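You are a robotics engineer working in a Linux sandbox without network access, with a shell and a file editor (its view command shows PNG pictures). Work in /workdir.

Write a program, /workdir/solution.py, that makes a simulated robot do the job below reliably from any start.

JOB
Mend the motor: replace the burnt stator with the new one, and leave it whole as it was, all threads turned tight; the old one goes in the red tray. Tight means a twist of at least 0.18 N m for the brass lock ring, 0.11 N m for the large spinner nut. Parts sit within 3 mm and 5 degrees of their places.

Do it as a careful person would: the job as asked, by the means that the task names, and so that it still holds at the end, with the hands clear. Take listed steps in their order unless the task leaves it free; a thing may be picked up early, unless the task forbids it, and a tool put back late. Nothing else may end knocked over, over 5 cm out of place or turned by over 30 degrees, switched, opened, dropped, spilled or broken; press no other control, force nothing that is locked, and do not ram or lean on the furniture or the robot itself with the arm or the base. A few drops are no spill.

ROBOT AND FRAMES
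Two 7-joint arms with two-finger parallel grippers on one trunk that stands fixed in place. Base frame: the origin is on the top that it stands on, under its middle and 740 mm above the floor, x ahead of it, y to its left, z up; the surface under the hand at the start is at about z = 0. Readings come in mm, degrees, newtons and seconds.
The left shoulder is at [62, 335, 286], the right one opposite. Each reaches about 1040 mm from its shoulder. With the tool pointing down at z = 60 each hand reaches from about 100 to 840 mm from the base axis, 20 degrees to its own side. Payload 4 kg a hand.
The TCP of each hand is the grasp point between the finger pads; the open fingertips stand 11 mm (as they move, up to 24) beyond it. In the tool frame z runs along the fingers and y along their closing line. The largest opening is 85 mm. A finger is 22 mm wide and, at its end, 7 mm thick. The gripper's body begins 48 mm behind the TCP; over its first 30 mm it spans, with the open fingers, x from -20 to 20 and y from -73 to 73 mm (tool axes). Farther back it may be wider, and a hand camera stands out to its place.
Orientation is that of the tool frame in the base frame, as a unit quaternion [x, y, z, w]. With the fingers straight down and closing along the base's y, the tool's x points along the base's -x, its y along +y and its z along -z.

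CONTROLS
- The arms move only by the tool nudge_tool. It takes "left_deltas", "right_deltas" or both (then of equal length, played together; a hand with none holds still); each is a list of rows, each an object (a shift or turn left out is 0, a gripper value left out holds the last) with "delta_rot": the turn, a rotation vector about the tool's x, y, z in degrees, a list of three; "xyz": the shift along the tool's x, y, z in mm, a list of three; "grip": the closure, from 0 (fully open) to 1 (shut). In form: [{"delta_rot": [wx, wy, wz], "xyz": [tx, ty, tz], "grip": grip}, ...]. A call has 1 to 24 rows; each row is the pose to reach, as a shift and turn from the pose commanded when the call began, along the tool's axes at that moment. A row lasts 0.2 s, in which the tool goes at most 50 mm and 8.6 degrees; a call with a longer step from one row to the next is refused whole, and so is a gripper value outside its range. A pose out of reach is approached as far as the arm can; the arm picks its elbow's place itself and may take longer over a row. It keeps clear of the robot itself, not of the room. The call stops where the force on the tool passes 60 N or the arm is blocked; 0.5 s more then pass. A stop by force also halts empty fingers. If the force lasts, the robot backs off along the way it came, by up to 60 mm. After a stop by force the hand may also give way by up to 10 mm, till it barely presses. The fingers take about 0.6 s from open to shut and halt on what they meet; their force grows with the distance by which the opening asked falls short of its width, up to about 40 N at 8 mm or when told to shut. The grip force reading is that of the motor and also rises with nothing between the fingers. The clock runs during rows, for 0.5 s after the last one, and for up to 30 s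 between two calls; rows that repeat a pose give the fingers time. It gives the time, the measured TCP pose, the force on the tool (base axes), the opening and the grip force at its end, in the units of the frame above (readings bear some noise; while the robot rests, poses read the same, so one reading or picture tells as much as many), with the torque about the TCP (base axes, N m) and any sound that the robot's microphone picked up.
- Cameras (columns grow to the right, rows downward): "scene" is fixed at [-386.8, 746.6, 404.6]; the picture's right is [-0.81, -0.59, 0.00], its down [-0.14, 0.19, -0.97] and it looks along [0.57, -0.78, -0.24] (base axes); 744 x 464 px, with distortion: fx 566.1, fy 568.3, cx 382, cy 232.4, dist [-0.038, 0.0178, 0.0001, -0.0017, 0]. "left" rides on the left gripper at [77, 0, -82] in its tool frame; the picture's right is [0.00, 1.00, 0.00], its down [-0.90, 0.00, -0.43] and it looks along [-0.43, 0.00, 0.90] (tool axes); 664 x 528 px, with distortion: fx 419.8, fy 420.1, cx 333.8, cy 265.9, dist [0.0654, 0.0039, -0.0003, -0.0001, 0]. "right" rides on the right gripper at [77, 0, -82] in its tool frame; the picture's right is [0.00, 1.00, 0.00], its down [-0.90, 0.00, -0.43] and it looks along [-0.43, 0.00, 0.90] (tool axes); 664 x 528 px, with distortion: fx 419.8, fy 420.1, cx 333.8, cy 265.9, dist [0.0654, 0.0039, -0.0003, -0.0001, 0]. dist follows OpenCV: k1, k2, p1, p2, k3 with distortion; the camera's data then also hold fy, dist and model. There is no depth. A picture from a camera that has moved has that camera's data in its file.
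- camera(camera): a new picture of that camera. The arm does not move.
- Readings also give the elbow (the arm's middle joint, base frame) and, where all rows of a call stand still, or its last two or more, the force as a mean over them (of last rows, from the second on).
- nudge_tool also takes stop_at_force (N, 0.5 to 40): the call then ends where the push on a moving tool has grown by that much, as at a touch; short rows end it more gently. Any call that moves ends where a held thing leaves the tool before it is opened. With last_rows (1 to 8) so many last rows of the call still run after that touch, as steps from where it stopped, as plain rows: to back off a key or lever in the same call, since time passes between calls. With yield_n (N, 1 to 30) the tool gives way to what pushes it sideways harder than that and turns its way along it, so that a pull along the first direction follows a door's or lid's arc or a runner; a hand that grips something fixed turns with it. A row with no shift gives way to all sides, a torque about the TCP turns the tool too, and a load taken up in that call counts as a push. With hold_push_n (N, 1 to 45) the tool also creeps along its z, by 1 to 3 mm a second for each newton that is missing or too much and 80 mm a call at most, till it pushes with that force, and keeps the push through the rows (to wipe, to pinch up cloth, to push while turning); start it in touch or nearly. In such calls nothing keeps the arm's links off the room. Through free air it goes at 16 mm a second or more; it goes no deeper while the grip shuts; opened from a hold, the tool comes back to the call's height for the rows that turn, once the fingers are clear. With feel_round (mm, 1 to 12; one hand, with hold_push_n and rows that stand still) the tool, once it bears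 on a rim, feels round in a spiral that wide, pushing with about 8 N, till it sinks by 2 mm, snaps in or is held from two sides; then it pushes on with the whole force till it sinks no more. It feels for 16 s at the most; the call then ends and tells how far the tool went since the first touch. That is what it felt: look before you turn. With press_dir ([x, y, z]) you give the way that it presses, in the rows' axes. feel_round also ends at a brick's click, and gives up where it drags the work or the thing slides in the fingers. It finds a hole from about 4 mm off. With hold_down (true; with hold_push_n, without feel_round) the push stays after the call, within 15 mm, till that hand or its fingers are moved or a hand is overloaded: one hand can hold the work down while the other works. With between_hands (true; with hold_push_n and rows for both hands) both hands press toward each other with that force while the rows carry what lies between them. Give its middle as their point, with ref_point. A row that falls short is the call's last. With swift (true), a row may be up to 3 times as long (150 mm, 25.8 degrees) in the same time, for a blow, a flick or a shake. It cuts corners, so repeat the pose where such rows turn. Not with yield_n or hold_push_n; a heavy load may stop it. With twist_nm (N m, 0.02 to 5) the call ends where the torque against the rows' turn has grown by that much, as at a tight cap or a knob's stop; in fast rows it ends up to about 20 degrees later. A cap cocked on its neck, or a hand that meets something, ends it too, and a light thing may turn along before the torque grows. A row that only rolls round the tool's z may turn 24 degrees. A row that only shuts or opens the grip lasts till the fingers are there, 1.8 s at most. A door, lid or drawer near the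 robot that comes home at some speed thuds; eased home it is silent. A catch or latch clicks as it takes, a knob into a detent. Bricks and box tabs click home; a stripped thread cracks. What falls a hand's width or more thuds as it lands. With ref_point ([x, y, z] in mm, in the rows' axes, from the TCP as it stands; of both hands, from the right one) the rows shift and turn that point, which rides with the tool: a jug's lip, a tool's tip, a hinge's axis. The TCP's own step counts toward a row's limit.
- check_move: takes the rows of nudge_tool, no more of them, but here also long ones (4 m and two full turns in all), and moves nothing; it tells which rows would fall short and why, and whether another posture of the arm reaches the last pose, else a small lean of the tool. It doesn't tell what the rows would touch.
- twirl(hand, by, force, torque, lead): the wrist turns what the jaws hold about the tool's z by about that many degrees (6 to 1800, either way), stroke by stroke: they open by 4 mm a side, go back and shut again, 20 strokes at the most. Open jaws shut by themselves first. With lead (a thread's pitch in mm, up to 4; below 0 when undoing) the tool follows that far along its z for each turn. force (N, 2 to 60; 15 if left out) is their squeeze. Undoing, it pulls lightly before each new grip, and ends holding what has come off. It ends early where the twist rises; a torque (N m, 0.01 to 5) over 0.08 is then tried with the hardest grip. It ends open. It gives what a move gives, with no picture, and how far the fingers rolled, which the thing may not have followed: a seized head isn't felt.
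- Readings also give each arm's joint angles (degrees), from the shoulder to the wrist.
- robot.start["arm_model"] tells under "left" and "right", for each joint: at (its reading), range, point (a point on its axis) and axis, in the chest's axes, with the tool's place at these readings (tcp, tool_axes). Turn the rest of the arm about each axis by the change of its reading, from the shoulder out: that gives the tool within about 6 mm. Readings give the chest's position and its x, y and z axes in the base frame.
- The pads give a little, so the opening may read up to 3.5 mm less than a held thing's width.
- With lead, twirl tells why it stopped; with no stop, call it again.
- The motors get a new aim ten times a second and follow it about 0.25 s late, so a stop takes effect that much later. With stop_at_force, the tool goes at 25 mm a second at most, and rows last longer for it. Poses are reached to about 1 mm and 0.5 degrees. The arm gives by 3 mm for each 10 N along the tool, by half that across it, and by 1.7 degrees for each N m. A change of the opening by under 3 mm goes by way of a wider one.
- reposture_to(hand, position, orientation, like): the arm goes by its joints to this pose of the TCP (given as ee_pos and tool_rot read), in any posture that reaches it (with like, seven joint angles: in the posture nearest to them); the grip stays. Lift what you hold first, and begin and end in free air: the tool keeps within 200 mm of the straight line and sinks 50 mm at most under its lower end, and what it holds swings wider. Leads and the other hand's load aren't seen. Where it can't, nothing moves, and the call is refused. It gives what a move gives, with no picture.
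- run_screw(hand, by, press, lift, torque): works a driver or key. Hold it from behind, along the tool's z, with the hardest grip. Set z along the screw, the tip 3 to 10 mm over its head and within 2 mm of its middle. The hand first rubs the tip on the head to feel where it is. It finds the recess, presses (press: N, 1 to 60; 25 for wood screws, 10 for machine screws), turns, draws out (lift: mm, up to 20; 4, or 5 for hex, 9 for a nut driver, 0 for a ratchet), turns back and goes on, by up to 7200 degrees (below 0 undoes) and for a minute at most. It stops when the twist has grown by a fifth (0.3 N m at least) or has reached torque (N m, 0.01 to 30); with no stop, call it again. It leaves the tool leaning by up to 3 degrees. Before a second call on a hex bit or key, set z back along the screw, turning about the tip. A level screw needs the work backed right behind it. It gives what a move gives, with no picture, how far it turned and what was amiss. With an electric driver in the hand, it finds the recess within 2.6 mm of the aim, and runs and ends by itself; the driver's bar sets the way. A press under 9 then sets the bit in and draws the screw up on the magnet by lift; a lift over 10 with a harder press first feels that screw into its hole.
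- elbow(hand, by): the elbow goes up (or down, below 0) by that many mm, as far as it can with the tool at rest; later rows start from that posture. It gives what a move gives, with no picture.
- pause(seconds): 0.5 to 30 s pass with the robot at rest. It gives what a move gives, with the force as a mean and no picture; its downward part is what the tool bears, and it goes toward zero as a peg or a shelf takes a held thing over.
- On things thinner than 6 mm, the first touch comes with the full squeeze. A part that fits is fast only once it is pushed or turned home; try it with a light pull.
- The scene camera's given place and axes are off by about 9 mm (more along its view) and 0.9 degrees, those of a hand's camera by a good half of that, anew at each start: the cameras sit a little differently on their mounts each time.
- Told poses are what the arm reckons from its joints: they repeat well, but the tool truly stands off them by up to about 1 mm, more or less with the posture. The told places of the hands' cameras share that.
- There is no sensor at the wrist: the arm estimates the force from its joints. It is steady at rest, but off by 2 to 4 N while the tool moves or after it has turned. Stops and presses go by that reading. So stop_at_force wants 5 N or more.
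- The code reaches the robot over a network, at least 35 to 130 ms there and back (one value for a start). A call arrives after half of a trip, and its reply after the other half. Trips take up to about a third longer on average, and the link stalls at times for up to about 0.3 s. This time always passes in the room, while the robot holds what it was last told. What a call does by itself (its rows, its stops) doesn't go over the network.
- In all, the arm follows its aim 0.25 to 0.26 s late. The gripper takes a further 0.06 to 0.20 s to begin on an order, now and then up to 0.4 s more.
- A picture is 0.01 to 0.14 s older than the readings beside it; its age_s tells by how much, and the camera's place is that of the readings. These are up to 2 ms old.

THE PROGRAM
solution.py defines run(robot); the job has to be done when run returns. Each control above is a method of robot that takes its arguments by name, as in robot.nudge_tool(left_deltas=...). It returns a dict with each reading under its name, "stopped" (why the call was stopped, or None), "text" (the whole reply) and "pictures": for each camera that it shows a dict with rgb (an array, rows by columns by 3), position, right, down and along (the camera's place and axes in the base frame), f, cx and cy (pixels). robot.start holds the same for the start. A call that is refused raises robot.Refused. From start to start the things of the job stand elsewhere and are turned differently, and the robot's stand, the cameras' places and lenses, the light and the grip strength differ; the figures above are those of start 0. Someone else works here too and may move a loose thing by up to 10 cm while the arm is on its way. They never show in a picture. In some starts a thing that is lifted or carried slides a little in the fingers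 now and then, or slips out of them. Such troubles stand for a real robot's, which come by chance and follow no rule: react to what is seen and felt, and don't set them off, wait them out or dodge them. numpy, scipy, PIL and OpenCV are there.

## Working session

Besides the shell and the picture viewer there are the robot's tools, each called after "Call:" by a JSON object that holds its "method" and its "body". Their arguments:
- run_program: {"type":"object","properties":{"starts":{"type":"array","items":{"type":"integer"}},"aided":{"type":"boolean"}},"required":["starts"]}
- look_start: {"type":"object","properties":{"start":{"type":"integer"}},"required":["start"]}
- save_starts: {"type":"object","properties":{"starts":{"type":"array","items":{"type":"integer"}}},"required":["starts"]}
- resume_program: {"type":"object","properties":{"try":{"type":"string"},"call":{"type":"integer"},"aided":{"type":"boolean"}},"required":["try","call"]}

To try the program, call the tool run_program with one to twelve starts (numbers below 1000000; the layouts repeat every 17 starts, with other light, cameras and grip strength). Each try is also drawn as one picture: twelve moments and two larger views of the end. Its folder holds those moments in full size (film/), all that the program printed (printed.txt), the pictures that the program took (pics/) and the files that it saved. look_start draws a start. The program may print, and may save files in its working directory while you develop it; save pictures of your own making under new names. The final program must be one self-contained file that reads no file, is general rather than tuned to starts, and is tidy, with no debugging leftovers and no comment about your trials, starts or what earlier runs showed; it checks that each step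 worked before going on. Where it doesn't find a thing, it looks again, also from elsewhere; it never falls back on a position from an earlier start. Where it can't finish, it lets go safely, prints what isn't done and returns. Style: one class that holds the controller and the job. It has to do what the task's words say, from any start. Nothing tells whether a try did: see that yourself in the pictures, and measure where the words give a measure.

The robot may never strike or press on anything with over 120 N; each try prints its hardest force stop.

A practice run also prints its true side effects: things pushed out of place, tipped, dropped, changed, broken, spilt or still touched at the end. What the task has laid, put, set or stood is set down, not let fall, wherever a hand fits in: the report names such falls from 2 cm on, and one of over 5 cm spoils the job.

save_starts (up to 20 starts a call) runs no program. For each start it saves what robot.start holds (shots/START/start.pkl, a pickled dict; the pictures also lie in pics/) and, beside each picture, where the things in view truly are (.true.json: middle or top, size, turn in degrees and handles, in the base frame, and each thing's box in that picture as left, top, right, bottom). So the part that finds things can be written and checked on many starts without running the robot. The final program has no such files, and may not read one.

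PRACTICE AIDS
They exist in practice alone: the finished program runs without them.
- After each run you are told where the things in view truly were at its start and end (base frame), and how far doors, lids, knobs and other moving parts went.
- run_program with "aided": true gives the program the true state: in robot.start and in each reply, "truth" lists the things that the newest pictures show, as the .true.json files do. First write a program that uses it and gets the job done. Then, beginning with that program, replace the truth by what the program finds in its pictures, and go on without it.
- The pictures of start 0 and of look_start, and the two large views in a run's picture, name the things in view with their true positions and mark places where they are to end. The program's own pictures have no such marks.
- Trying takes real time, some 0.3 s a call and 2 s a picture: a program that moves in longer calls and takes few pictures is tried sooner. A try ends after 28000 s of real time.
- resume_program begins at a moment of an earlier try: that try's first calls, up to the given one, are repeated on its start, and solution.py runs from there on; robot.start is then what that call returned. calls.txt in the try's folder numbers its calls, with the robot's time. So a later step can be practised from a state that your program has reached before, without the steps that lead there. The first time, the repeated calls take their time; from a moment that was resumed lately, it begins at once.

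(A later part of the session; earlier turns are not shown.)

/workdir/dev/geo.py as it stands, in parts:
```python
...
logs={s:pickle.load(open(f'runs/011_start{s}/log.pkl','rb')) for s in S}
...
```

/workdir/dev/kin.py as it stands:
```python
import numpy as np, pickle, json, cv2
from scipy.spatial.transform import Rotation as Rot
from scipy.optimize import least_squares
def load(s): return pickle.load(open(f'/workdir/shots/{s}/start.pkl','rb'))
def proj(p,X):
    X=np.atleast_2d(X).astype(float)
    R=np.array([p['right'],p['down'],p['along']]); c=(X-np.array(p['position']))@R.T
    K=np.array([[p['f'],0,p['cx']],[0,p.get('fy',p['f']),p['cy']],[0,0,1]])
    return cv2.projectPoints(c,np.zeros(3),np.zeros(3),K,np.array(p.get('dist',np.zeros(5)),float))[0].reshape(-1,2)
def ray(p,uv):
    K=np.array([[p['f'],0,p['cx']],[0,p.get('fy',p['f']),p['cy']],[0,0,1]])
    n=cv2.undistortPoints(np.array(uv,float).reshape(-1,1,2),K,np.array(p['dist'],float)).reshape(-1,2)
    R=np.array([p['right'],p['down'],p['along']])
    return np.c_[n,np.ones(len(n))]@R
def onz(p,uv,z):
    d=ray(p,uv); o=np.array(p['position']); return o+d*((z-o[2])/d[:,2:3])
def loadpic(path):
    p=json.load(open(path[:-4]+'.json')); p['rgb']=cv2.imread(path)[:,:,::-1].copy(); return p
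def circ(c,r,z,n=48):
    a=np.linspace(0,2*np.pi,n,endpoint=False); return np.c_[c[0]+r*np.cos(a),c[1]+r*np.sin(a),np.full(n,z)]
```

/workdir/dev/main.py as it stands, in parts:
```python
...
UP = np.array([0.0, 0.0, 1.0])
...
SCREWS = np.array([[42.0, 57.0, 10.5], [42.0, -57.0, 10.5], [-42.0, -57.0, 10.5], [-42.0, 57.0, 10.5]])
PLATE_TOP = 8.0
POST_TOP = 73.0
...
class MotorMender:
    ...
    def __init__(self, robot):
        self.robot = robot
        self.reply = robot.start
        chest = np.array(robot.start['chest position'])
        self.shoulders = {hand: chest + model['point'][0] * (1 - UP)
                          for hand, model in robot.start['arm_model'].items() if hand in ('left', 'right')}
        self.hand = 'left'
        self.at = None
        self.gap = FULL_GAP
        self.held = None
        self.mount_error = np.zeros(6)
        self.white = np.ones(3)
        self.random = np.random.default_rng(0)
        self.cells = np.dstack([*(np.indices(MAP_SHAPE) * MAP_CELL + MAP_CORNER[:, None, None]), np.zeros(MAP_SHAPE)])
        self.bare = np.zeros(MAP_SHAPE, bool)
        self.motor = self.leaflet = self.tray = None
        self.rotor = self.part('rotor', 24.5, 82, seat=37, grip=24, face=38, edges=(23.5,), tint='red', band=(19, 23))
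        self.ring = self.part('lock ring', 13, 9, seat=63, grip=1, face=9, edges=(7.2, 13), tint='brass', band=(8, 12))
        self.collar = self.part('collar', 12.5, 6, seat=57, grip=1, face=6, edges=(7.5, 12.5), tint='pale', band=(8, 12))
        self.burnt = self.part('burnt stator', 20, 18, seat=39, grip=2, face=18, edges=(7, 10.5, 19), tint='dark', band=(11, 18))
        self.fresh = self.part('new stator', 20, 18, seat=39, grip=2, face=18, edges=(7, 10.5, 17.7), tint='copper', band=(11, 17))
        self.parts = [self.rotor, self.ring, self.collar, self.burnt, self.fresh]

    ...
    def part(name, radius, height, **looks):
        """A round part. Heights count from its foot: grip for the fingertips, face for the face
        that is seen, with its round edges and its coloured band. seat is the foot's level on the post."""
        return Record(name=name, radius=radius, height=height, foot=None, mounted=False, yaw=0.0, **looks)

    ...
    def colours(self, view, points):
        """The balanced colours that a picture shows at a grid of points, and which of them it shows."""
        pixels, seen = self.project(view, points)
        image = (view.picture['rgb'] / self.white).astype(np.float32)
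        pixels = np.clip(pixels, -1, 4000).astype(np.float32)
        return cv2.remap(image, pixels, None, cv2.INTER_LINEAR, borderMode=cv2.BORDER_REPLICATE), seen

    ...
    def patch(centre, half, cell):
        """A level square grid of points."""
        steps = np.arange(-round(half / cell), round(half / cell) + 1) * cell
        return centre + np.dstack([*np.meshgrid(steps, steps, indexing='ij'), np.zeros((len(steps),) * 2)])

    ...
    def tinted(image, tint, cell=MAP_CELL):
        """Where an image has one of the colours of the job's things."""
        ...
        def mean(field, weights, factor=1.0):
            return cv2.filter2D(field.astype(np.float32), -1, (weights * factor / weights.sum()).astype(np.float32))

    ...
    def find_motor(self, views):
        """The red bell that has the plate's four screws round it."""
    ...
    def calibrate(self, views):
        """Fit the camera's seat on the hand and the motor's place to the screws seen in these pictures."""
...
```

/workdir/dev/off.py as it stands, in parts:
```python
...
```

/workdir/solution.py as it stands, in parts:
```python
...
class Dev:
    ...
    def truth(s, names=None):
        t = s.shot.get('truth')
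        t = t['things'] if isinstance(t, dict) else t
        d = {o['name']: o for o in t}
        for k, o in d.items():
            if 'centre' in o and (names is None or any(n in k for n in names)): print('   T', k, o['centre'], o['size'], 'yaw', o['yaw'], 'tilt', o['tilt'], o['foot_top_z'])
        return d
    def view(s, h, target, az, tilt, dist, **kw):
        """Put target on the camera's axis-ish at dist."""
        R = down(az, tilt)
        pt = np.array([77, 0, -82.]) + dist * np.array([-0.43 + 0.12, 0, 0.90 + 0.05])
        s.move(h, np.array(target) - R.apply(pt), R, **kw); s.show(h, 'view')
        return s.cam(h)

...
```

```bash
        self.settle(above)
        if not self.feel(pose[2], 12) and self.at[2] > pose[2] + 1.5:
            return False
        self.settle(pose)
        return True

    def close_on(self, part):
        """Shut the fingers on a part and note how it sits in them; tell whether it is held."""
        self.set_gap(0)
        if not self.grips(part):
            self.set_gap(self.opening(part))
            return False
        self.held, self.grasp = part, self.measured()
        self.seen_in_hand = self.spot(self.look(), part, part.foot, 8)
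        return True

    def slid(self):
        """Whether the held part has shifted in the fingers since they shut on it."""
        pose, part = self.measured(), self.held
        first = part.foot if self.seen_in_hand is None else self.seen_in_hand
        expected = pose[:3] + self.turned(first - self.grasp[:3], pose[3] - self.grasp[3])
        seen = self.spot(self.look(), part, expected, 10)
        if seen is None:
            return self.seen_in_hand is not None
        return self.span(seen - expected) > 1.0 or self.span(first - part.foot) > 2.0

    def let_go(self, foot):
        """Open the fingers from a part that rests at a place, and rise to where it can be seen."""
        part, self.held = self.held, None
        part.foot, part.mounted = foot, False
        part.yaw += self.at[3] - self.grasp[3]
        self.set_gap(self.opening(part))
        self.move(self.at + RAISE * LOOK_HEIGHT, step=15)

    def pick_loose(self, part):
        """Pick a part up from the bench, following it if it has been moved; tell whether it is held."""
        for _ in range(6):
            if part.foot is None:
                self.search(part, self.at)
            headings = self.headings(part.foot)
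            cost = 0.0
            if part is self.rotor:
                headings = part.yaw + self.rotor_grip + np.array([turn + lean for turn, lean in product(range(-720, 721, 180), (-15, 0, 15))])
            poses = self.grasp_poses(part, headings, (0, -10, -20, -30, 10, 20))
            if part is self.rotor:
                cost = 0.08 * np.abs(self.wrapped(poses[:, 3] - part.yaw - self.rotor_grip))
            pose = self.best_pose(poses, self.hand_points(self.opening(part)), f'grip the {part.name}', [part.name], cost=cost)
            self.set_gap(self.opening(part))
            view = self.look_from(pose + RAISE * LOOK_HEIGHT)
            planned, yaw = part.foot, part.yaw
            part.foot = self.spot(view, part, planned, 14)
            if part.foot is None:
                self.search(part, planned)
                continue
            if part is self.rotor:
                part.yaw = self.propeller_yaw(view) or yaw
            if self.span(part.foot - planned) > 3 or abs(part.yaw - yaw) > 8:
                continue
            pose[:3] += part.foot - planned
            if self.reach_down(part, pose) and self.close_on(part):
                self.move(self.at + 10 * RAISE, step=5)
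                return self.holding()
            self.move(pose + RAISE * LOOK_HEIGHT, step=15)
        raise RuntimeError(f'the {part.name} could not be gripped')

    def set_down(self, feet, enough, cost):
        """Stand the held part on the best of these places; tell whether it is seen standing there."""
        part = self.held
        headings = self.at[3] + np.arange(-90, 91, 30)
        pose = self.best_pose(self.carry_poses(feet, headings), self.body(self.opening(part)),
                              f'set the {part.name} down', enough=enough, cost=np.repeat(cost, len(headings)))
        foot = self.grounded(pose[:3] - self.turned(self.grasp[:3] - part.foot, pose[3] - self.grasp[3]))
        if not self.travel(pose + 12 * RAISE):
            return False
        self.feel(pose[2] - 1, 7)
        if not self.holding():
            return False
        self.let_go(foot)
        part.foot = self.spot(self.look(), part, foot, 14)
        return part.foot is not None

    def put_aside(self):
        """Stand the held part on a free piece of the bench near the motor."""
        room = ndimage.distance_transform_edt(self.bare & (self.relief()[0] == 0))[::8, ::8] * MAP_CELL
        feet = self.cells[::8, ::8]
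        away = self.span(feet - self.motor.centre)
        free = (room > self.held.radius + 15) & (away < 380)
        return self.set_down(feet[free], 28, 0.08 * away[free] - 0.15 * np.minimum(room[free], 60))

    def put_in_tray(self):
        """Stand the held part in the red tray, wherever that is now."""
        feet = self.tray.centre + self.turned(self.patch(UP * TRAY_FLOOR, 24, 6).reshape(-1, 3), self.tray.yaw)
        return self.set_down(feet, 14, 0.1 * self.span(feet - self.tray.centre))

    # ---------------------------------------------------------------- work at the post

    def spin_plan(self, grips):
        """How to hold the rotor (heading less blade direction, one of grips) and how far to spin it on
        the post from its first direction, so that the blades are free to rise."""
        spins = np.arange(-90, 91, 3)
        middle = len(spins) // 2
        seated = Record(**{**vars(self.rotor), 'foot': self.motor.centre + UP * self.rotor.seat})
        blades = np.array(list(product(np.linspace(-BLADE_LENGTH, BLADE_LENGTH, 41), (-8, 8), [BLADE_LEVEL - 5])))
        plans = []
        for grip in grips:
            heading = self.bearing(seated.foot) + self.wrapped(self.first_yaw + grip - self.bearing(seated.foot))
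            poses = self.grasp_poses(seated, heading + spins)
            load = self.frame(poses[middle]).inv().apply(self.turned(blades, self.first_yaw) + seated.foot - poses[middle, :3])
            spinning = np.minimum(self.slack(poses, self.hand_points(self.opening(self.rotor)), ['post']),
                                  2 * self.slack(poses, load, ['post', 'bracket']))
            rising = self.slack(poses, load, ['post'])
            for k, spin in enumerate(spins):
                room = min(rising[k], spinning[min(k, middle):max(k, middle) + 1].min(), 10)
                if room:
                    cost = 0.1 * abs(spin) + 0.05 * abs(self.wrapped(grip, 180)) + 0.01 * abs(heading - self.bearing(seated.foot))
                    plans.append((cost - room, grip, heading, spin))
        if not plans:
            raise RuntimeError('there is no room for the propeller over the motor')
        return min(plans)[1:]

    def stroke_range(self):
        """The two ends of the widest turn that the hand can make round the lock ring."""
        seated = Record(**{**vars(self.ring), 'foot': self.motor.centre + UP * self.ring.seat})
        poses = self.grasp_poses(seated, self.headings(seated.foot, 5))
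        slack = self.slack(poses, self.hand_points(self.opening(self.ring)), ['post'])
        strokes = [(min(slack[a:b + 1].min(), 10) + 0.4 * (b - a) - 0.02 * abs(a + b - len(poses)), a, b)
                   for a in range(len(poses)) for b in range(a + 4, min(a + 25, len(poses))) if slack[a:b + 1].all()]
        if not strokes:
            raise RuntimeError('there is no room to turn the lock ring')
        _, a, b = max(strokes)
        return poses[a], poses[b]

    def reach_to_post(self, part, pose):
        """Put the open fingers round a part on the post."""
        self.set_gap(self.opening(part))
        self.travel(pose + RAISE * (LOOK_HEIGHT if part is self.rotor else 45))
        if not self.reach_down(part, pose):
            raise RuntimeError(f'the fingers could not get round the {part.name}')

    def draw_off(self, force):
        """Lift the held part clear of the post; tell whether it came."""
        return self.feel(self.grasp[2] + POST_TOP + 6 - self.held.foot[2], force)

    def unscrew_ring(self):
        low, high = self.stroke_range()
        stroke = high[3] - low[3]
        self.reach_to_post(self.ring, low + RAISE * (self.ring.foot[2] - self.ring.seat))
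        free = self.ring.seat + THREAD_TURNS * THREAD_PITCH
        for _ in range(int(720 * THREAD_TURNS / stroke)):
            self.set_gap(0)
            if not self.grips(self.ring):
                break
            level = self.ring.foot[2] + THREAD_PITCH * stroke / 360
            self.ring.foot[2] = min(level, free)
            risen = RAISE * (self.ring.foot[2] - self.ring.seat)
            self.move(high + risen, swing=15)
            if level > free + 0.1 and self.close_on(self.ring):
                if self.draw_off(10) or not self.holding():
                    return
                self.held = None
            self.set_gap(self.opening(self.ring))
            self.move(low + risen, swing=20)
            self.settle(low + risen)
        raise RuntimeError('the lock ring did not come off')

    def pick_mounted(self, part):
        """Take the topmost part off the post; tell whether it is held."""
        if part is self.ring:
            self.unscrew_ring()
            return self.holding()
        spin = 0
        if part is self.rotor:
            self.rotor_grip, heading, spin = self.spin_plan([0, 15, -15, 30, -30, 180, 165, -165, 150, -150])
            pose = self.grasp_poses(part, [heading])[0]
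        else:
            pose = self.best_pose(self.grasp_poses(part, self.headings(part.foot, 5)),
                                  self.hand_points(self.opening(part)), f'grip the {part.name}', ['post'])
        self.reach_to_post(part, pose)
        if not self.close_on(part):
            raise RuntimeError(f'the {part.name} is not on the post')
        if spin:
            self.move(self.at + ROLL * spin, swing=4)
        if not self.draw_off(25) and self.holding():
            self.feel(pose[2], 8)
            self.let_go(part.foot)
            raise RuntimeError(f'the {part.name} is stuck on the post')
        return self.holding()

    def pick(self, part):
        return self.pick_mounted(part) if part.mounted else self.pick_loose(part)

    def thread_on(self, pose):
        """Lower the held part over the post to a pose, trying round the aim where it bears on the post's top."""
        above = pose + RAISE * (POST_TOP + 4 - self.held.seat)
        for shift in [np.zeros(3), *self.turned([1.5, 0, 0], pose[3] + np.array([0, 180, 90, 270]))]:
            aim = above + np.r_[shift, 0, 0]
            self.move(aim)
            self.settle(aim)
            self.feel(pose[2] - 1.5, 10)
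            if not self.holding():
                return False
            if self.reading('ee_pos')[2] < pose[2] + 2:
                return True
            self.move(aim, step=5)
        return False

    def ring_twist(self):
        """The twist that the fingers put on the ring: the wrist's torque while they hold, less that once they open."""
        means = []
        for gap in (0, self.opening(self.ring)):
            self.set_gap(gap)
            torques = []
            for _ in range(3):
                self.reply = self.robot.pause(seconds=0.5)
                torques.append(self.reading('torque')[2])
            means.append(np.mean(torques))
        return means[0] - means[1]

    def tighten_ring(self):
        """Screw the ring, which rests on the start of its thread, down until it holds the twist asked for."""
        low, high = self.stroke_range()
        travel, rolled = 360 * THREAD_TURNS, 0.0

        def risen(angle):
            return RAISE * THREAD_PITCH * max(travel - angle, 0) / 360

        self.reach_to_post(self.ring, high + risen(0))
        while rolled < 2 * travel:
            self.set_gap(0)
            if not self.grips(self.ring):
                break
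            ahead = rolled + high[3] - low[3]
            ran_free = self.move([self.at - RAISE, low + risen(ahead) - RAISE], swing=15 if ahead < travel - 30 else 6, twist_nm=0.3)
            rolled += max(high[3] - self.at[3], 10)
            if not ran_free or rolled > travel + 20:
                self.move(self.at - 4 * ROLL, swing=1)
                if self.ring_twist() > 1.3 * RING_TIGHT and rolled > travel - 120:
                    self.move(self.at + RAISE * LOOK_HEIGHT, step=15)
                    return
            self.set_gap(self.opening(self.ring))
            self.move(high + risen(rolled), swing=20)
            self.settle(high + risen(rolled))
        raise RuntimeError('the lock ring did not get tight')

    def put_on_post(self):
        """Seat the held part on the post; tell whether it is seen to sit there."""
        part, spin = self.held, 0
        seat = self.motor.centre + UP * (part.seat + (THREAD_TURNS * THREAD_PITCH if part is self.ring else 0))
        headings = self.headings(seat, 5)
        if part is self.rotor:
            _, heading, spin = self.spin_plan([self.grasp[3] - part.yaw])
            headings = [heading + spin]
        pose = self.best_pose(self.carry_poses([seat], headings), self.body(self.opening(part)), f'fit the {part.name}', ['post'])
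        if not self.travel(pose + RAISE * (POST_TOP + 8 - seat[2])):
            return False
        if self.slid() or not self.thread_on(pose):
            if self.holding():
                self.put_aside()
            return False
        if spin:
            self.move(self.carry_poses([seat], np.linspace(pose[3], pose[3] - spin, 10)), swing=4)
        self.let_go(seat)
        if self.spot(self.look(), part, seat, 3) is None:
            raise RuntimeError(f'the {part.name} is not seen on its seat')
        self.note_mounted(part)
        return True

    # ---------------------------------------------------------------- the job

    def transfer(self, part, put):
        """Pick a part up and put it somewhere, beginning again if it slips on the way."""
        for _ in range(8):
            if self.pick(part) and put():
                return
        raise RuntimeError(f'the {part.name} could not be brought to its place')

    def withdraw(self):
        """Set down whatever is held, and take the hand up and away from the work."""
        if self.holding():
            try:
                self.put_aside()
            except RuntimeError:
                self.feel(self.fingertip(0), 7)
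        self.set_gap(max(self.gap, min(float(self.reading('finger_gap')) + 12, FULL_GAP)) if self.gap == 0 else self.gap)
        self.move(self.at + RAISE * max(0, 250 - self.at[2]))

    def run(self):
        steps = [('find the things', self.survey),
                 ('take the rotor off', self.transfer, self.rotor, self.put_aside),
                 ('take the lock ring off', self.transfer, self.ring, self.put_aside),
                 ('take the collar off', self.transfer, self.collar, self.put_aside),
                 ('put the burnt stator in the tray', self.transfer, self.burnt, self.put_in_tray),
                 ('fit the new stator', self.transfer, self.fresh, self.put_on_post),
                 ('fit the collar', self.transfer, self.collar, self.put_on_post),
                 ('fit the lock ring', self.transfer, self.ring, self.put_on_post),
                 ('tighten the lock ring', self.tighten_ring),
                 ('fit the rotor', self.transfer, self.rotor, self.put_on_post)]
        try:
            while steps:
                _, action, *arguments = steps[0]
                action(*arguments)
                steps.pop(0)
            print('The motor is mended.')
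        except (RuntimeError, self.robot.Refused) as trouble:
            print(f'Stopped: {trouble}. Not done: {", ".join(step[0] for step in steps)}.')
        self.withdraw()


def run(robot):
    MotorMender(robot).run()
E
cat > dev/off.py <<'E'
import sys; sys.path.insert(0,'/workdir/dev')
import pickle, numpy as np, cv2, time, glob
from main import *
import main
def mk(s=0):
    return MotorMender(Record(start=pickle.load(open(f'/workdir/shots/{s%17}/start.pkl','rb'))))
def mkview(picture,pos,quat,gap):
    tool=Rotation.from_quat(quat)
    return Record(picture=picture,tool=tool,gap=gap,position=np.array(pos)+tool.apply(CAMERA_MOUNT),axes=np.array([picture['right'],picture['down'],picture['along']]).T)
E
cat > dev/t4.py <<'E'
from off import *
from geo import logs,S,tr
np.set_printoptions(precision=1,suppress=True,linewidth=200)
ims=[]
for s in S:
    m=mk(s); T=tr(logs[s]); V=[mkview(e[1],e[2],e[3],85 if e[0]!='cal' else 72) for e in logs[s]]
    views,close=V[:3],V[3:]; t=time.time()
    m.motor=m.find_motor(views); t1=time.time(); m.leaflet=m.find_leaflet(views); t2=time.time(); m.tray=m.find_tray(views)
    M=np.array(T['rotor bell']['centre'])
    L=T['leaflet']; Lc=np.array(L['centre'])+m.turned([-96.5,0,0],L['yaw']+90)
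    print(s,'motor',(m.motor.centre-M)[:2],m.motor.yaw,'leaf',(m.leaflet.centre-Lc)[:2],round(m.leaflet.yaw-L['yaw']-90,1),'tray',m.tray and (m.tray.centre-T['red tray']['centre'])[:2],m.tray and round(m.wrapped(m.tray.yaw-T['red tray']['yaw'],180)),'t %.1f %.1f'%(t1-t,t2-t1))
    n=[m.calibrate(views+close[:k]) for k in range(5)]
    plate = m.motor.centre + m.turned([[(x, y, PLATE_TOP) for y in range(-44, 45, 4)] for x in (-46, 46)], m.motor.yaw)
    samples = [m.colours(view, plate) for view in close]
    m.white = np.median(np.vstack([image[seen] for image, seen in samples]), axis=0) / [100, 100, 105]
    m.leaflet=m.find_leaflet(views+close[:1]); m.note_mounted(m.rotor)
    f=m.find_loose(close[:1]+views[::-1],m.fresh)
    print('    ',n,(m.motor.centre-M)[:2],m.mount_error,m.white*100,'leaf',(m.leaflet.centre-Lc)[:2],round(m.leaflet.yaw-L['yaw']-90,1),[m.propeller_yaw(v) and int(m.propeller_yaw(v)) for v in close],f is not None and (f-T['new stator']['centre'])[:2],[(lambda q:q is not None and (q-m.motor.centre)[:2])(m.spot(v,m.rotor,m.rotor.foot,8)) for v in close[1:]])
    m.map_bench(views); m.rotor.yaw=m.propeller_yaw(close[0]); m.fresh.foot=f
    h=m.relief()[0]; ims.append(np.dstack([np.clip(h,0,255),m.bare*120,(h>0)*150]).astype(np.uint8)[::-2,::-2])
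cv2.imwrite('pics/a.png',np.vstack([np.hstack(ims[i:i+4]) for i in (0,4,8)]))
E
python3 dev/t4.py
```

```text
1 motor [ 3.9 -2.4] 0 leaf [ 3.5 -3.5] 0.5 tray [ 3.3 -2.5] -1 t 0.4 1.0
     [7, 10, 13, 16, 19] [ 0.2 -0.2] [-3.9 -1.6  4.1  0.   0.   0. ] [92.2 90.7 86.6] leaf [ 0.  -1.5] 0.0 [-76, -76, -76, -76] [0.4 0.6] [array([ 1.9, -1.4]), array([1.2, 0.7]), array([-3.,  4.])]
2 motor [0.5 1. ] 0 leaf [6.1 2.1] -0.7 tray [3.2 2.9] -1 t 0.6 1.0
     [7, 11, 14, 17, 20] [0.1 0.7] [ 0.3  1.5 11.   0.2  0.  -0.5] [96.7 91.7 87.3] leaf [1.6 0.1] 0.2 [-76, -76, -75, -76] [-0.2  0.8] [array([ 1.9, -1.1]), array([1.5, 0.6]), array([-2.9,  3.5])]
6 motor [1.9 2.1] 0 leaf [1.8 4.7] -0.3 tray [3.4 3.6] 0 t 0.4 1.0
     [6, 10, 13, 16, 19] [ 0.2 -0. ] [ 1.6  2.6 -4.7 -0.1 -0.3  0.2] [95.  91.2 85.1] leaf [1.3 1.7] -0.2 [-76, -76, -76, -76] [0.2 0.7] [array([-0.8, -4.4]), array([1.1, 0.2]), array([-2.4,  5.1])]
7 motor [1.1 0.4] 0 leaf [3.  2.9] -0.3 tray [1.5 2.5] 0 t 0.3 1.0
     [9, 13, 16, 19, 22] [ 1.1 -0.4] [-1.3  0.4 -2.5 -0.2 -0.   0.5] [80.8 78.7 75.8] leaf [1.5 0.9] -0.2 [-76, -76, -76, -76] [ 1.1 -1.1] [array([ 1.8, -0.6]), array([-4.3,  0.6]), array([-2.7,  5.1])]
9 motor [-9.  -2.5] 0 leaf [-9.  -4.6] 0.2 tray [-7.6 -3.3] 0 t 0.4 1.0
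     [9, 12, 15, 17, 19] [-0.2 -0.1] [-1.1 -3.9  6.6  0.3  1.   0.3] [90.  89.1 87.3] leaf [ 0.5 -0.1] -0.2 [-76, -76, -76, -76] [0.1 0.7] [array([-0.3, -4.7]), array([1.5, 0.8]), array([-2.9,  3.8])]
10 motor [4.3 0.3] 0 leaf [6.6 0.1] 0.8 tray [4.5 3.6] 0 t 0.4 1.0
     [6, 10, 13, 16, 19] [0.3 0.3] [-4.5 -4.2  3.2 -0.6  0.   0.5] [89.4 93.9 99.4] leaf [ 0.6 -0.4] 0.2 [-76, -76, -75, -76] [-0.2  1.1] [array([ 1.8, -0.7]), array([1.7, 0.7]), array([1.2, 1.5])]
11 motor [ 0.5 -3.6] 0 leaf [-1.7 -3.3] -0.5 tray [ 1. -4.] 0 t 0.4 1.0
     [8, 12, 15, 17, 20] [-0.3  0.4] [-1.8 -3.4  3.4  0.2 -0.1  0.2] [82.2 85.2 87.8] leaf [-0.2  3.2] -0.2 [-76, -76, -76, -75] [-0.4  0.8] [array([-0.4, -4.7]), array([1.1, 0.4]), array([-2.8,  3.8])]
12 motor [-4.2  1.8] 0 leaf [-3.7 -1.7] -0.1 tray [-4.1  1.4] 0 t 0.2 0.8
     [9, 13, 16, 19, 22] [-0.2  0.9] [-2.7  2.  10.9  0.6  0.9 -0.2] [78.7 79.5 79. ] leaf [0.3 0.8] 0.5 [-76, -76, -75, -76] [0.5 0.6] [array([ 1.9, -2. ]), array([-4.2, -1.1]), array([1.7, 1.5])]
13 motor [ 5.5 -8.3] 0 leaf [ 4.3 -8.2] 0.2 tray [ 4.5 -8.6] 0 t 0.1 0.8
     [5, 8, 11, 14, 17] [-1.   0.2] [-10.   -3.8   1.1   0.3   0.2   0.4] [74.1 76.7 78.6] leaf [-1.2 -0.7] -0.3 [-76, -76, -75, -75] [-1.6  0.6] [array([-0.1, -4.9]), array([1.4, 1.1]), array([ 1.6, -0.2])]
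14 motor [ 2.5 -1.6] 0 leaf [ 3.9 -1.4] 0.8 tray [3.  0.5] 1 t 0.4 1.2
     [6, 10, 13, 16, 19] [ 0.5 -0.8] [-0.8  2.5  1.6  0.3 -0.1  0.1] [87.  88.5 86.2] leaf [ 0.9 -1.4] 0.3 [-76, -76, -76, -76] [ 0.4 -0.7] [array([-0.7, -4.8]), array([1.5, 0.4]), array([1.1, 1.5])]
15 motor [-5.9 -2.9] 0 leaf [-8.2 -0.7] -0.8 tray [-5.5 -0.6] -1 t 0.2 0.7
     [7, 10, 13, 16, 19] [-0.1 -0.7] [ 5.1 -5.2  4.  -0.3  0.1 -0.4] [ 89.6  97.8 104.1] leaf [1.3 0.8] -0.7 [-76, -76, -75, -76] [ 0.2 -0.9] [array([-0.2,  2. ]), array([1.7, 0.9]), array([-3. ,  4.4])]
16 motor [-1.8  0.1] 0 leaf [-2.4 -1.6] 0.7 tray [-1.3  0. ] 0 t 0.2 0.8
     [8, 12, 15, 17, 20] [ 0.2 -0.2] [-0.5 -0.   2.9  0.1  0.3  0.1] [76.7 76.2 72.7] leaf [ 0.1 -2.1] 0.7 [-76, -76, -75, -75] [ 0.6 -0.4] [array([ 2. , -0.7]), array([1.6, 0.2]), array([-3.2,  2.8])]
```

View /workdir/pics/a.png

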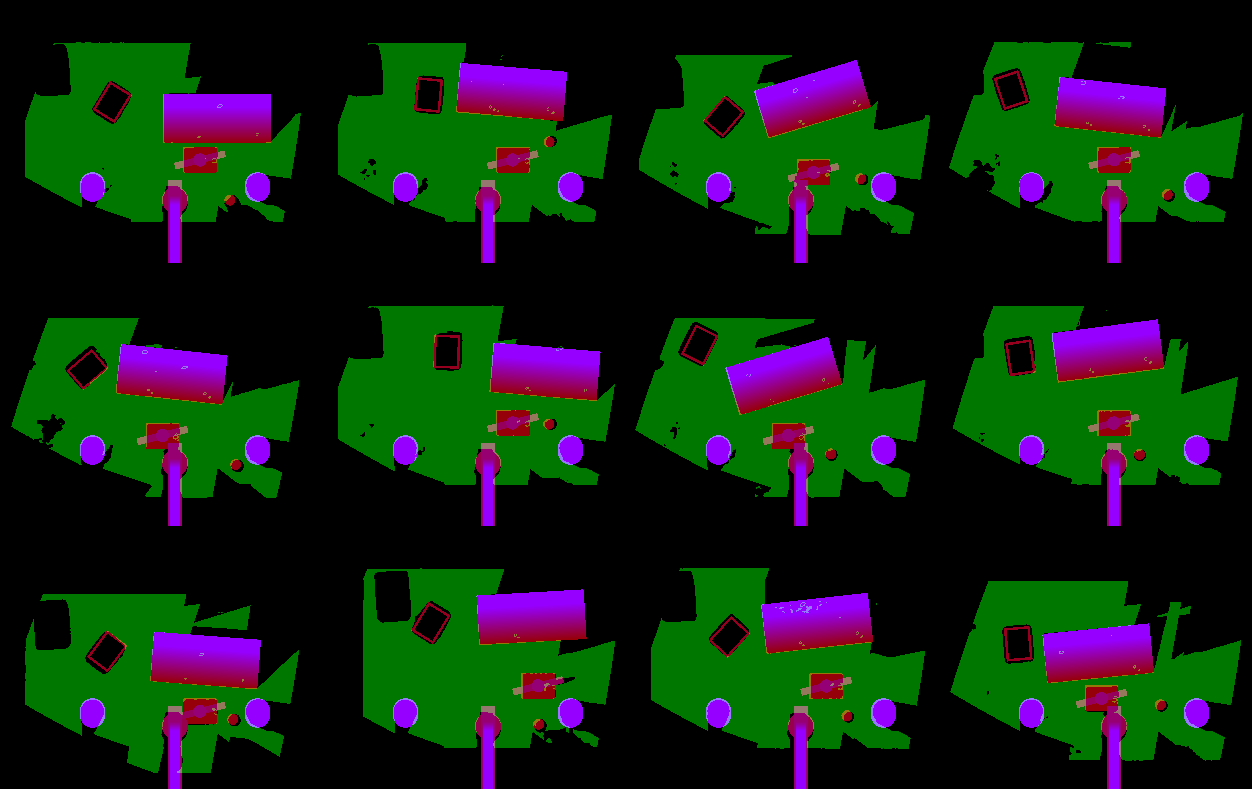

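```bash
cd /workdir && cat > dev/t5.py <<'E'
from off import *
from geo import logs,S,tr
np.set_printoptions(precision=2,suppress=True,linewidth=200)
ims=[]
for s in (14,12):
    m=mk(s); V=[mkview(e[1],e[2],e[3],85 if e[0]!='cal' else 72) for e in logs[s]]
    m.motor=m.find_motor(V[:3]); [m.calibrate(V[:k]) for k in range(3,8)]
    res=[]
    for z in np.arange(70,82,1.):
        P=m.patch(m.motor.centre+UP*z,30,.3); R=[m.tinted(m.colours(v,P)[0],'red') for v in V[4:]]
        res.append(((R[0]&R[1]).sum()+(R[1]&R[2]).sum()+(R[0]&R[2]).sum()))
    print(res)
    for z in (77,):
        P=m.patch(m.motor.centre+UP*z,30,.15)
        for v in V[3:]:
            im=(255*(m.colours(v,P)[0]/255)**.7).astype(np.uint8)
            for q in (24.5,18):
                for a in np.arange(0,6.28,.1): cv2.circle(im,(int(round(200+q/.15*np.cos(a))),int(round(200+q/.15*np.sin(a)))),1,(0,255,255),-1)
            ims.append(im)
    res=[]
    for z in np.arange(4,12,1.):
        P=m.motor.centre+np.array([[(x,y,z) for y in np.arange(-35,35,.4)] for x in np.arange(-53,-32,.4)])
        A=[m.colours(v,P)[0].mean(2) for v in V[4:]]; A=[a-cv2.GaussianBlur(a,(0,0),4) for a in A]
        res.append(np.corrcoef(A[0].ravel(),A[2].ravel())[0,1])
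    print(np.array(res))
cv2.imwrite('pics/a.png',np.vstack([np.hstack(ims[i:i+4]) for i in (0,4)])[:,:,::-1])
E
python3 dev/t5.py
```

```text
[np.int64(10905), np.int64(11599), np.int64(12448), np.int64(13231), np.int64(14055), np.int64(14836), np.int64(15566), np.int64(16083), np.int64(15951), np.int64(15257), np.int64(14211), np.int64(13147)]
[0.35 0.38 0.41 0.42 0.41 0.41 0.39 0.3 ]
[np.int64(10266), np.int64(10921), np.int64(11727), np.int64(12514), np.int64(13305), np.int64(14143), np.int64(14897), np.int64(15360), np.int64(15294), np.int64(14641), np.int64(13692), np.int64(12589)]
[0.01 0.02 0.06 0.09 0.12 0.2  0.28 0.27]
```

View /workdir/pics/a.png

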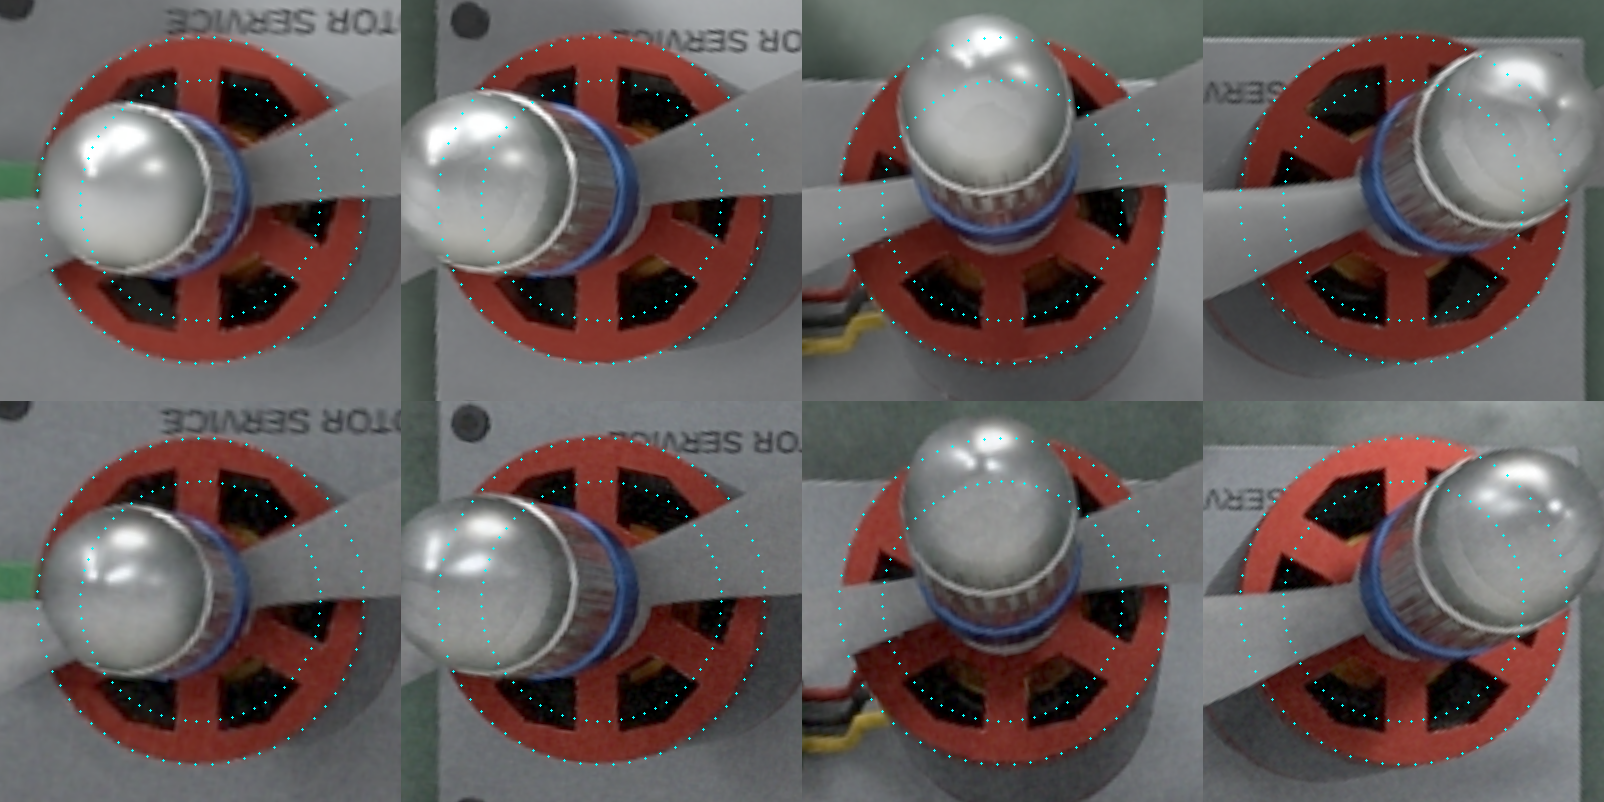

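```bash
cd /workdir && df -h . | tail -1 && sed -i "s/face=38, edges=(23.5,), tint='red', band=(19, 23)/face=40, edges=(24.5,), tint='red', band=(20, 24)/; s/PLATE_TOP = 8.0/PLATE_TOP = 10.0/" dev/main.py && cat > dev/wrap.py <<'E'


# ======== practice wrapper ========
import pickle, time, traceback
np.set_printoptions(precision=1, suppress=True, linewidth=250)
class Proxy:
    def __init__(s, r):
        s.r = r; s.start = r.start; s.Refused = r.Refused; s.n = 0; s.f = open('log.txt', 'w'); s.truth = {}; s.hand = 'left'; s.pics = 0
    def say(s, *a): print(*a, file=s.f, flush=True)
    def __getattr__(s, name):
        def call(**kw):
            s.n += 1
            o = getattr(s.r, name)(**kw)
            if name == 'camera':
                s.pics += 1
                t = o.get('truth') or []
                s.truth = {e['name']: e for e in (t['things'] if isinstance(t, dict) else t)}
                s.say(s.n, 'camera pic', s.pics - 1)
                return o
            if name == 'check_move': s.say(s.n, name, o['text'][:200]); return o
            h = s.hand = kw.get('hand') or ('right' if 'right_deltas' in kw else 'left' if 'left_deltas' in kw else s.hand)
            extra = [ln[:170] for ln in o['text'].split('\n') if ln and not ln.startswith(('left_', 'right_', 'chest', 'clock', 'truth', 'left joints', 'right joints'))]
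            ax = Rotation.from_quat(o[h + '_tool_rot']).as_matrix()
            s.say(s.n, name[:5], h[0], len(kw.get(h + '_deltas', [])), {k: v for k, v in kw.items() if 'deltas' not in k and k not in ('position', 'orientation', 'like', 'hand')} or '', 't', o['clock'], o[h + '_ee_pos'], 'az %.1f' % np.degrees(np.arctan2(ax[0, 1], -ax[1, 1])), 'F', o[h + '_contact_force'], 'Tz', o[h + '_torque'][2], 'gap', o[h + '_finger_gap'], 'gf', o[h + '_grip_force'], 'q', np.round(o[h + '_joint angles']).astype(int).tolist(), *extra)
            return o
        return call
TRUE = {'rotor': 'rotor bell', 'lock ring': 'brass lock ring', 'collar': 'white spacer collar'}
class Dev(MotorMender):
    def look(s):
        v = super().look(); v.index = s.robot.pics - 1; v.truth = s.robot.truth
        s.views.append(dict(vars(v), picture={k: x for k, x in v.picture.items() if k != 'rgb'}))
        return v
    def spot(s, view, part, foot, reach, *a, **k):
        r = super().spot(view, part, foot, reach, *a, **k)
        t = next((e for n, e in view.truth.items() if part.name in n and 'centre' in e), None)
        s.robot.say('   SPOT', part.name, 'pic', view.index, 'exp', np.array(foot), 'reach', round(reach), 'd', None if r is None else (r - foot)[:2], 'true', t and (t['centre'], t['foot_top_z'][0], 'tilt', t['tilt'], 'yaw', t['yaw']))
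        s.spots.append((view.index, part.name, np.array(foot), reach, r, t, s.held is part))
        return r
def _trace(name):
    def f(s, *a, **k):
        s.robot.say('>', name, *[getattr(x, 'name', getattr(x, '__name__', '')) for x in a])
        r = getattr(MotorMender, name)(s, *a, **k)
        if r is not None and not isinstance(r, Record): s.robot.say('<', name, r)
        return r
    setattr(Dev, name, f)
for _n in 'transfer pick_loose pick_mounted put_aside put_in_tray put_on_post search slid thread_on ring_twist tighten_ring spin_plan stroke_range calibrate propeller_yaw best_pose withdraw twist_held tighten_nut check_work'.split():
    if hasattr(MotorMender, _n): _trace(_n)
def run(robot):
    d = Dev(Proxy(robot)); d.views = []; d.spots = []; t = time.process_time()
    try: d.run()
    except Exception: print(traceback.format_exc()[-900:])
    print('calls', d.robot.n, 'pics', d.robot.pics, 'cpu %.0f' % (time.process_time() - t))
    pickle.dump(dict(views=d.views, spots=d.spots, state={k: getattr(d, k, None) for k in ('mount_error', 'white', 'motor', 'leaflet', 'tray', 'first_yaw')}), open('log.pkl', 'wb'))
E
python3 dev/t4.py | grep array | sed 's/.*\] \[array/[array/' ; cat dev/main.py dev/wrap.py > solution.py
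```

```text
/dev/vda        252G  1.7G   80G   3% /
[array([-0. , -0.3]), array([-0.6,  0.3]), array([-0.2,  0.4])]
[array([-0. , -0.7]), array([-0.5,  0. ]), array([-0.6,  0.5])]
[array([-0.2, -0.2]), array([-0.5,  0.1]), array([-0.4,  0.4])]
[array([-0.2,  0.1]), array([-0.7,  0.1]), array([-0.5,  0.3])]
[array([-0. , -0.2]), array([-0.6,  0.1]), array([0. , 0.1])]
[array([-0.1,  0. ]), array([0.1, 0. ]), array([-0.4,  0.1])]
[array([-0.3, -0.3]), array([-0.7,  0. ]), array([0. , 0.3])]
[array([-0.1, -0.5]), array([-0.7,  0.5]), array([-0.1,  0.5])]
[array([-0.1, -0.3]), array([0.1, 0.7]), array([0.1, 0.2])]
[array([-0.2, -0.5]), array([-0.5,  0.1]), array([-0.5,  0.5])]
[array([-0. , -0.3]), array([-0.1,  0.4]), array([-0.4,  0.3])]
[array([ 0. , -0.1]), array([-0.4, -0.2]), array([-0.4,  0.4])]
```

Call:
{"method": "run_program", "body": {"starts": [0], "aided": true}}

```text
start 0: the program ran to its end; ended at 522 s after 349 calls; force stops 0; side effects: none; picture: runs/012_start0/film.png
truly, at the start (base frame, mm): long propeller middle [160.0, -100.0, 86.0], turned -75.0 degrees; blue washer middle [160.0, -100.0, 93.0], turned -90.0 degrees; rotor bell middle [160.0, -100.0, 71.0], turned -90.0 degrees; large spinner nut middle [160.0, -100.0, 108.0], turned -90.0 degrees; scrap top [395.0, 269.0, 4.0], turned 138.0 degrees; leaflet middle [382.0, -109.0, 133.0], turned -82.0 degrees; red tray middle [395.0, 269.0, 14.0], turned 138.0 degrees
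truly, at the end (base frame, mm): new stator middle [160.0, -100.0, 48.0], turned 135.0 degrees; white spacer collar middle [160.0, -100.0, 60.0], turned -63.0 degrees; long propeller middle [160.0, -100.0, 87.0], turned -76.0 degrees; blue washer middle [160.0, -100.0, 94.0], turned -91.0 degrees; brass lock ring middle [160.0, -100.0, 67.0], turned -39.0 degrees; rotor bell middle [160.0, -100.0, 72.0], turned -90.0 degrees; large spinner nut middle [160.0, -100.0, 109.0], turned -90.0 degrees; burnt stator middle [395.0, 267.0, 13.0], turned -120.0 degrees; scrap top [395.0, 269.0, 4.0], turned 138.0 degrees; leaflet middle [382.0, -109.0, 133.0], turned -82.0 degrees
The motor is mended.
calls 349 pics 31 cpu 23
```

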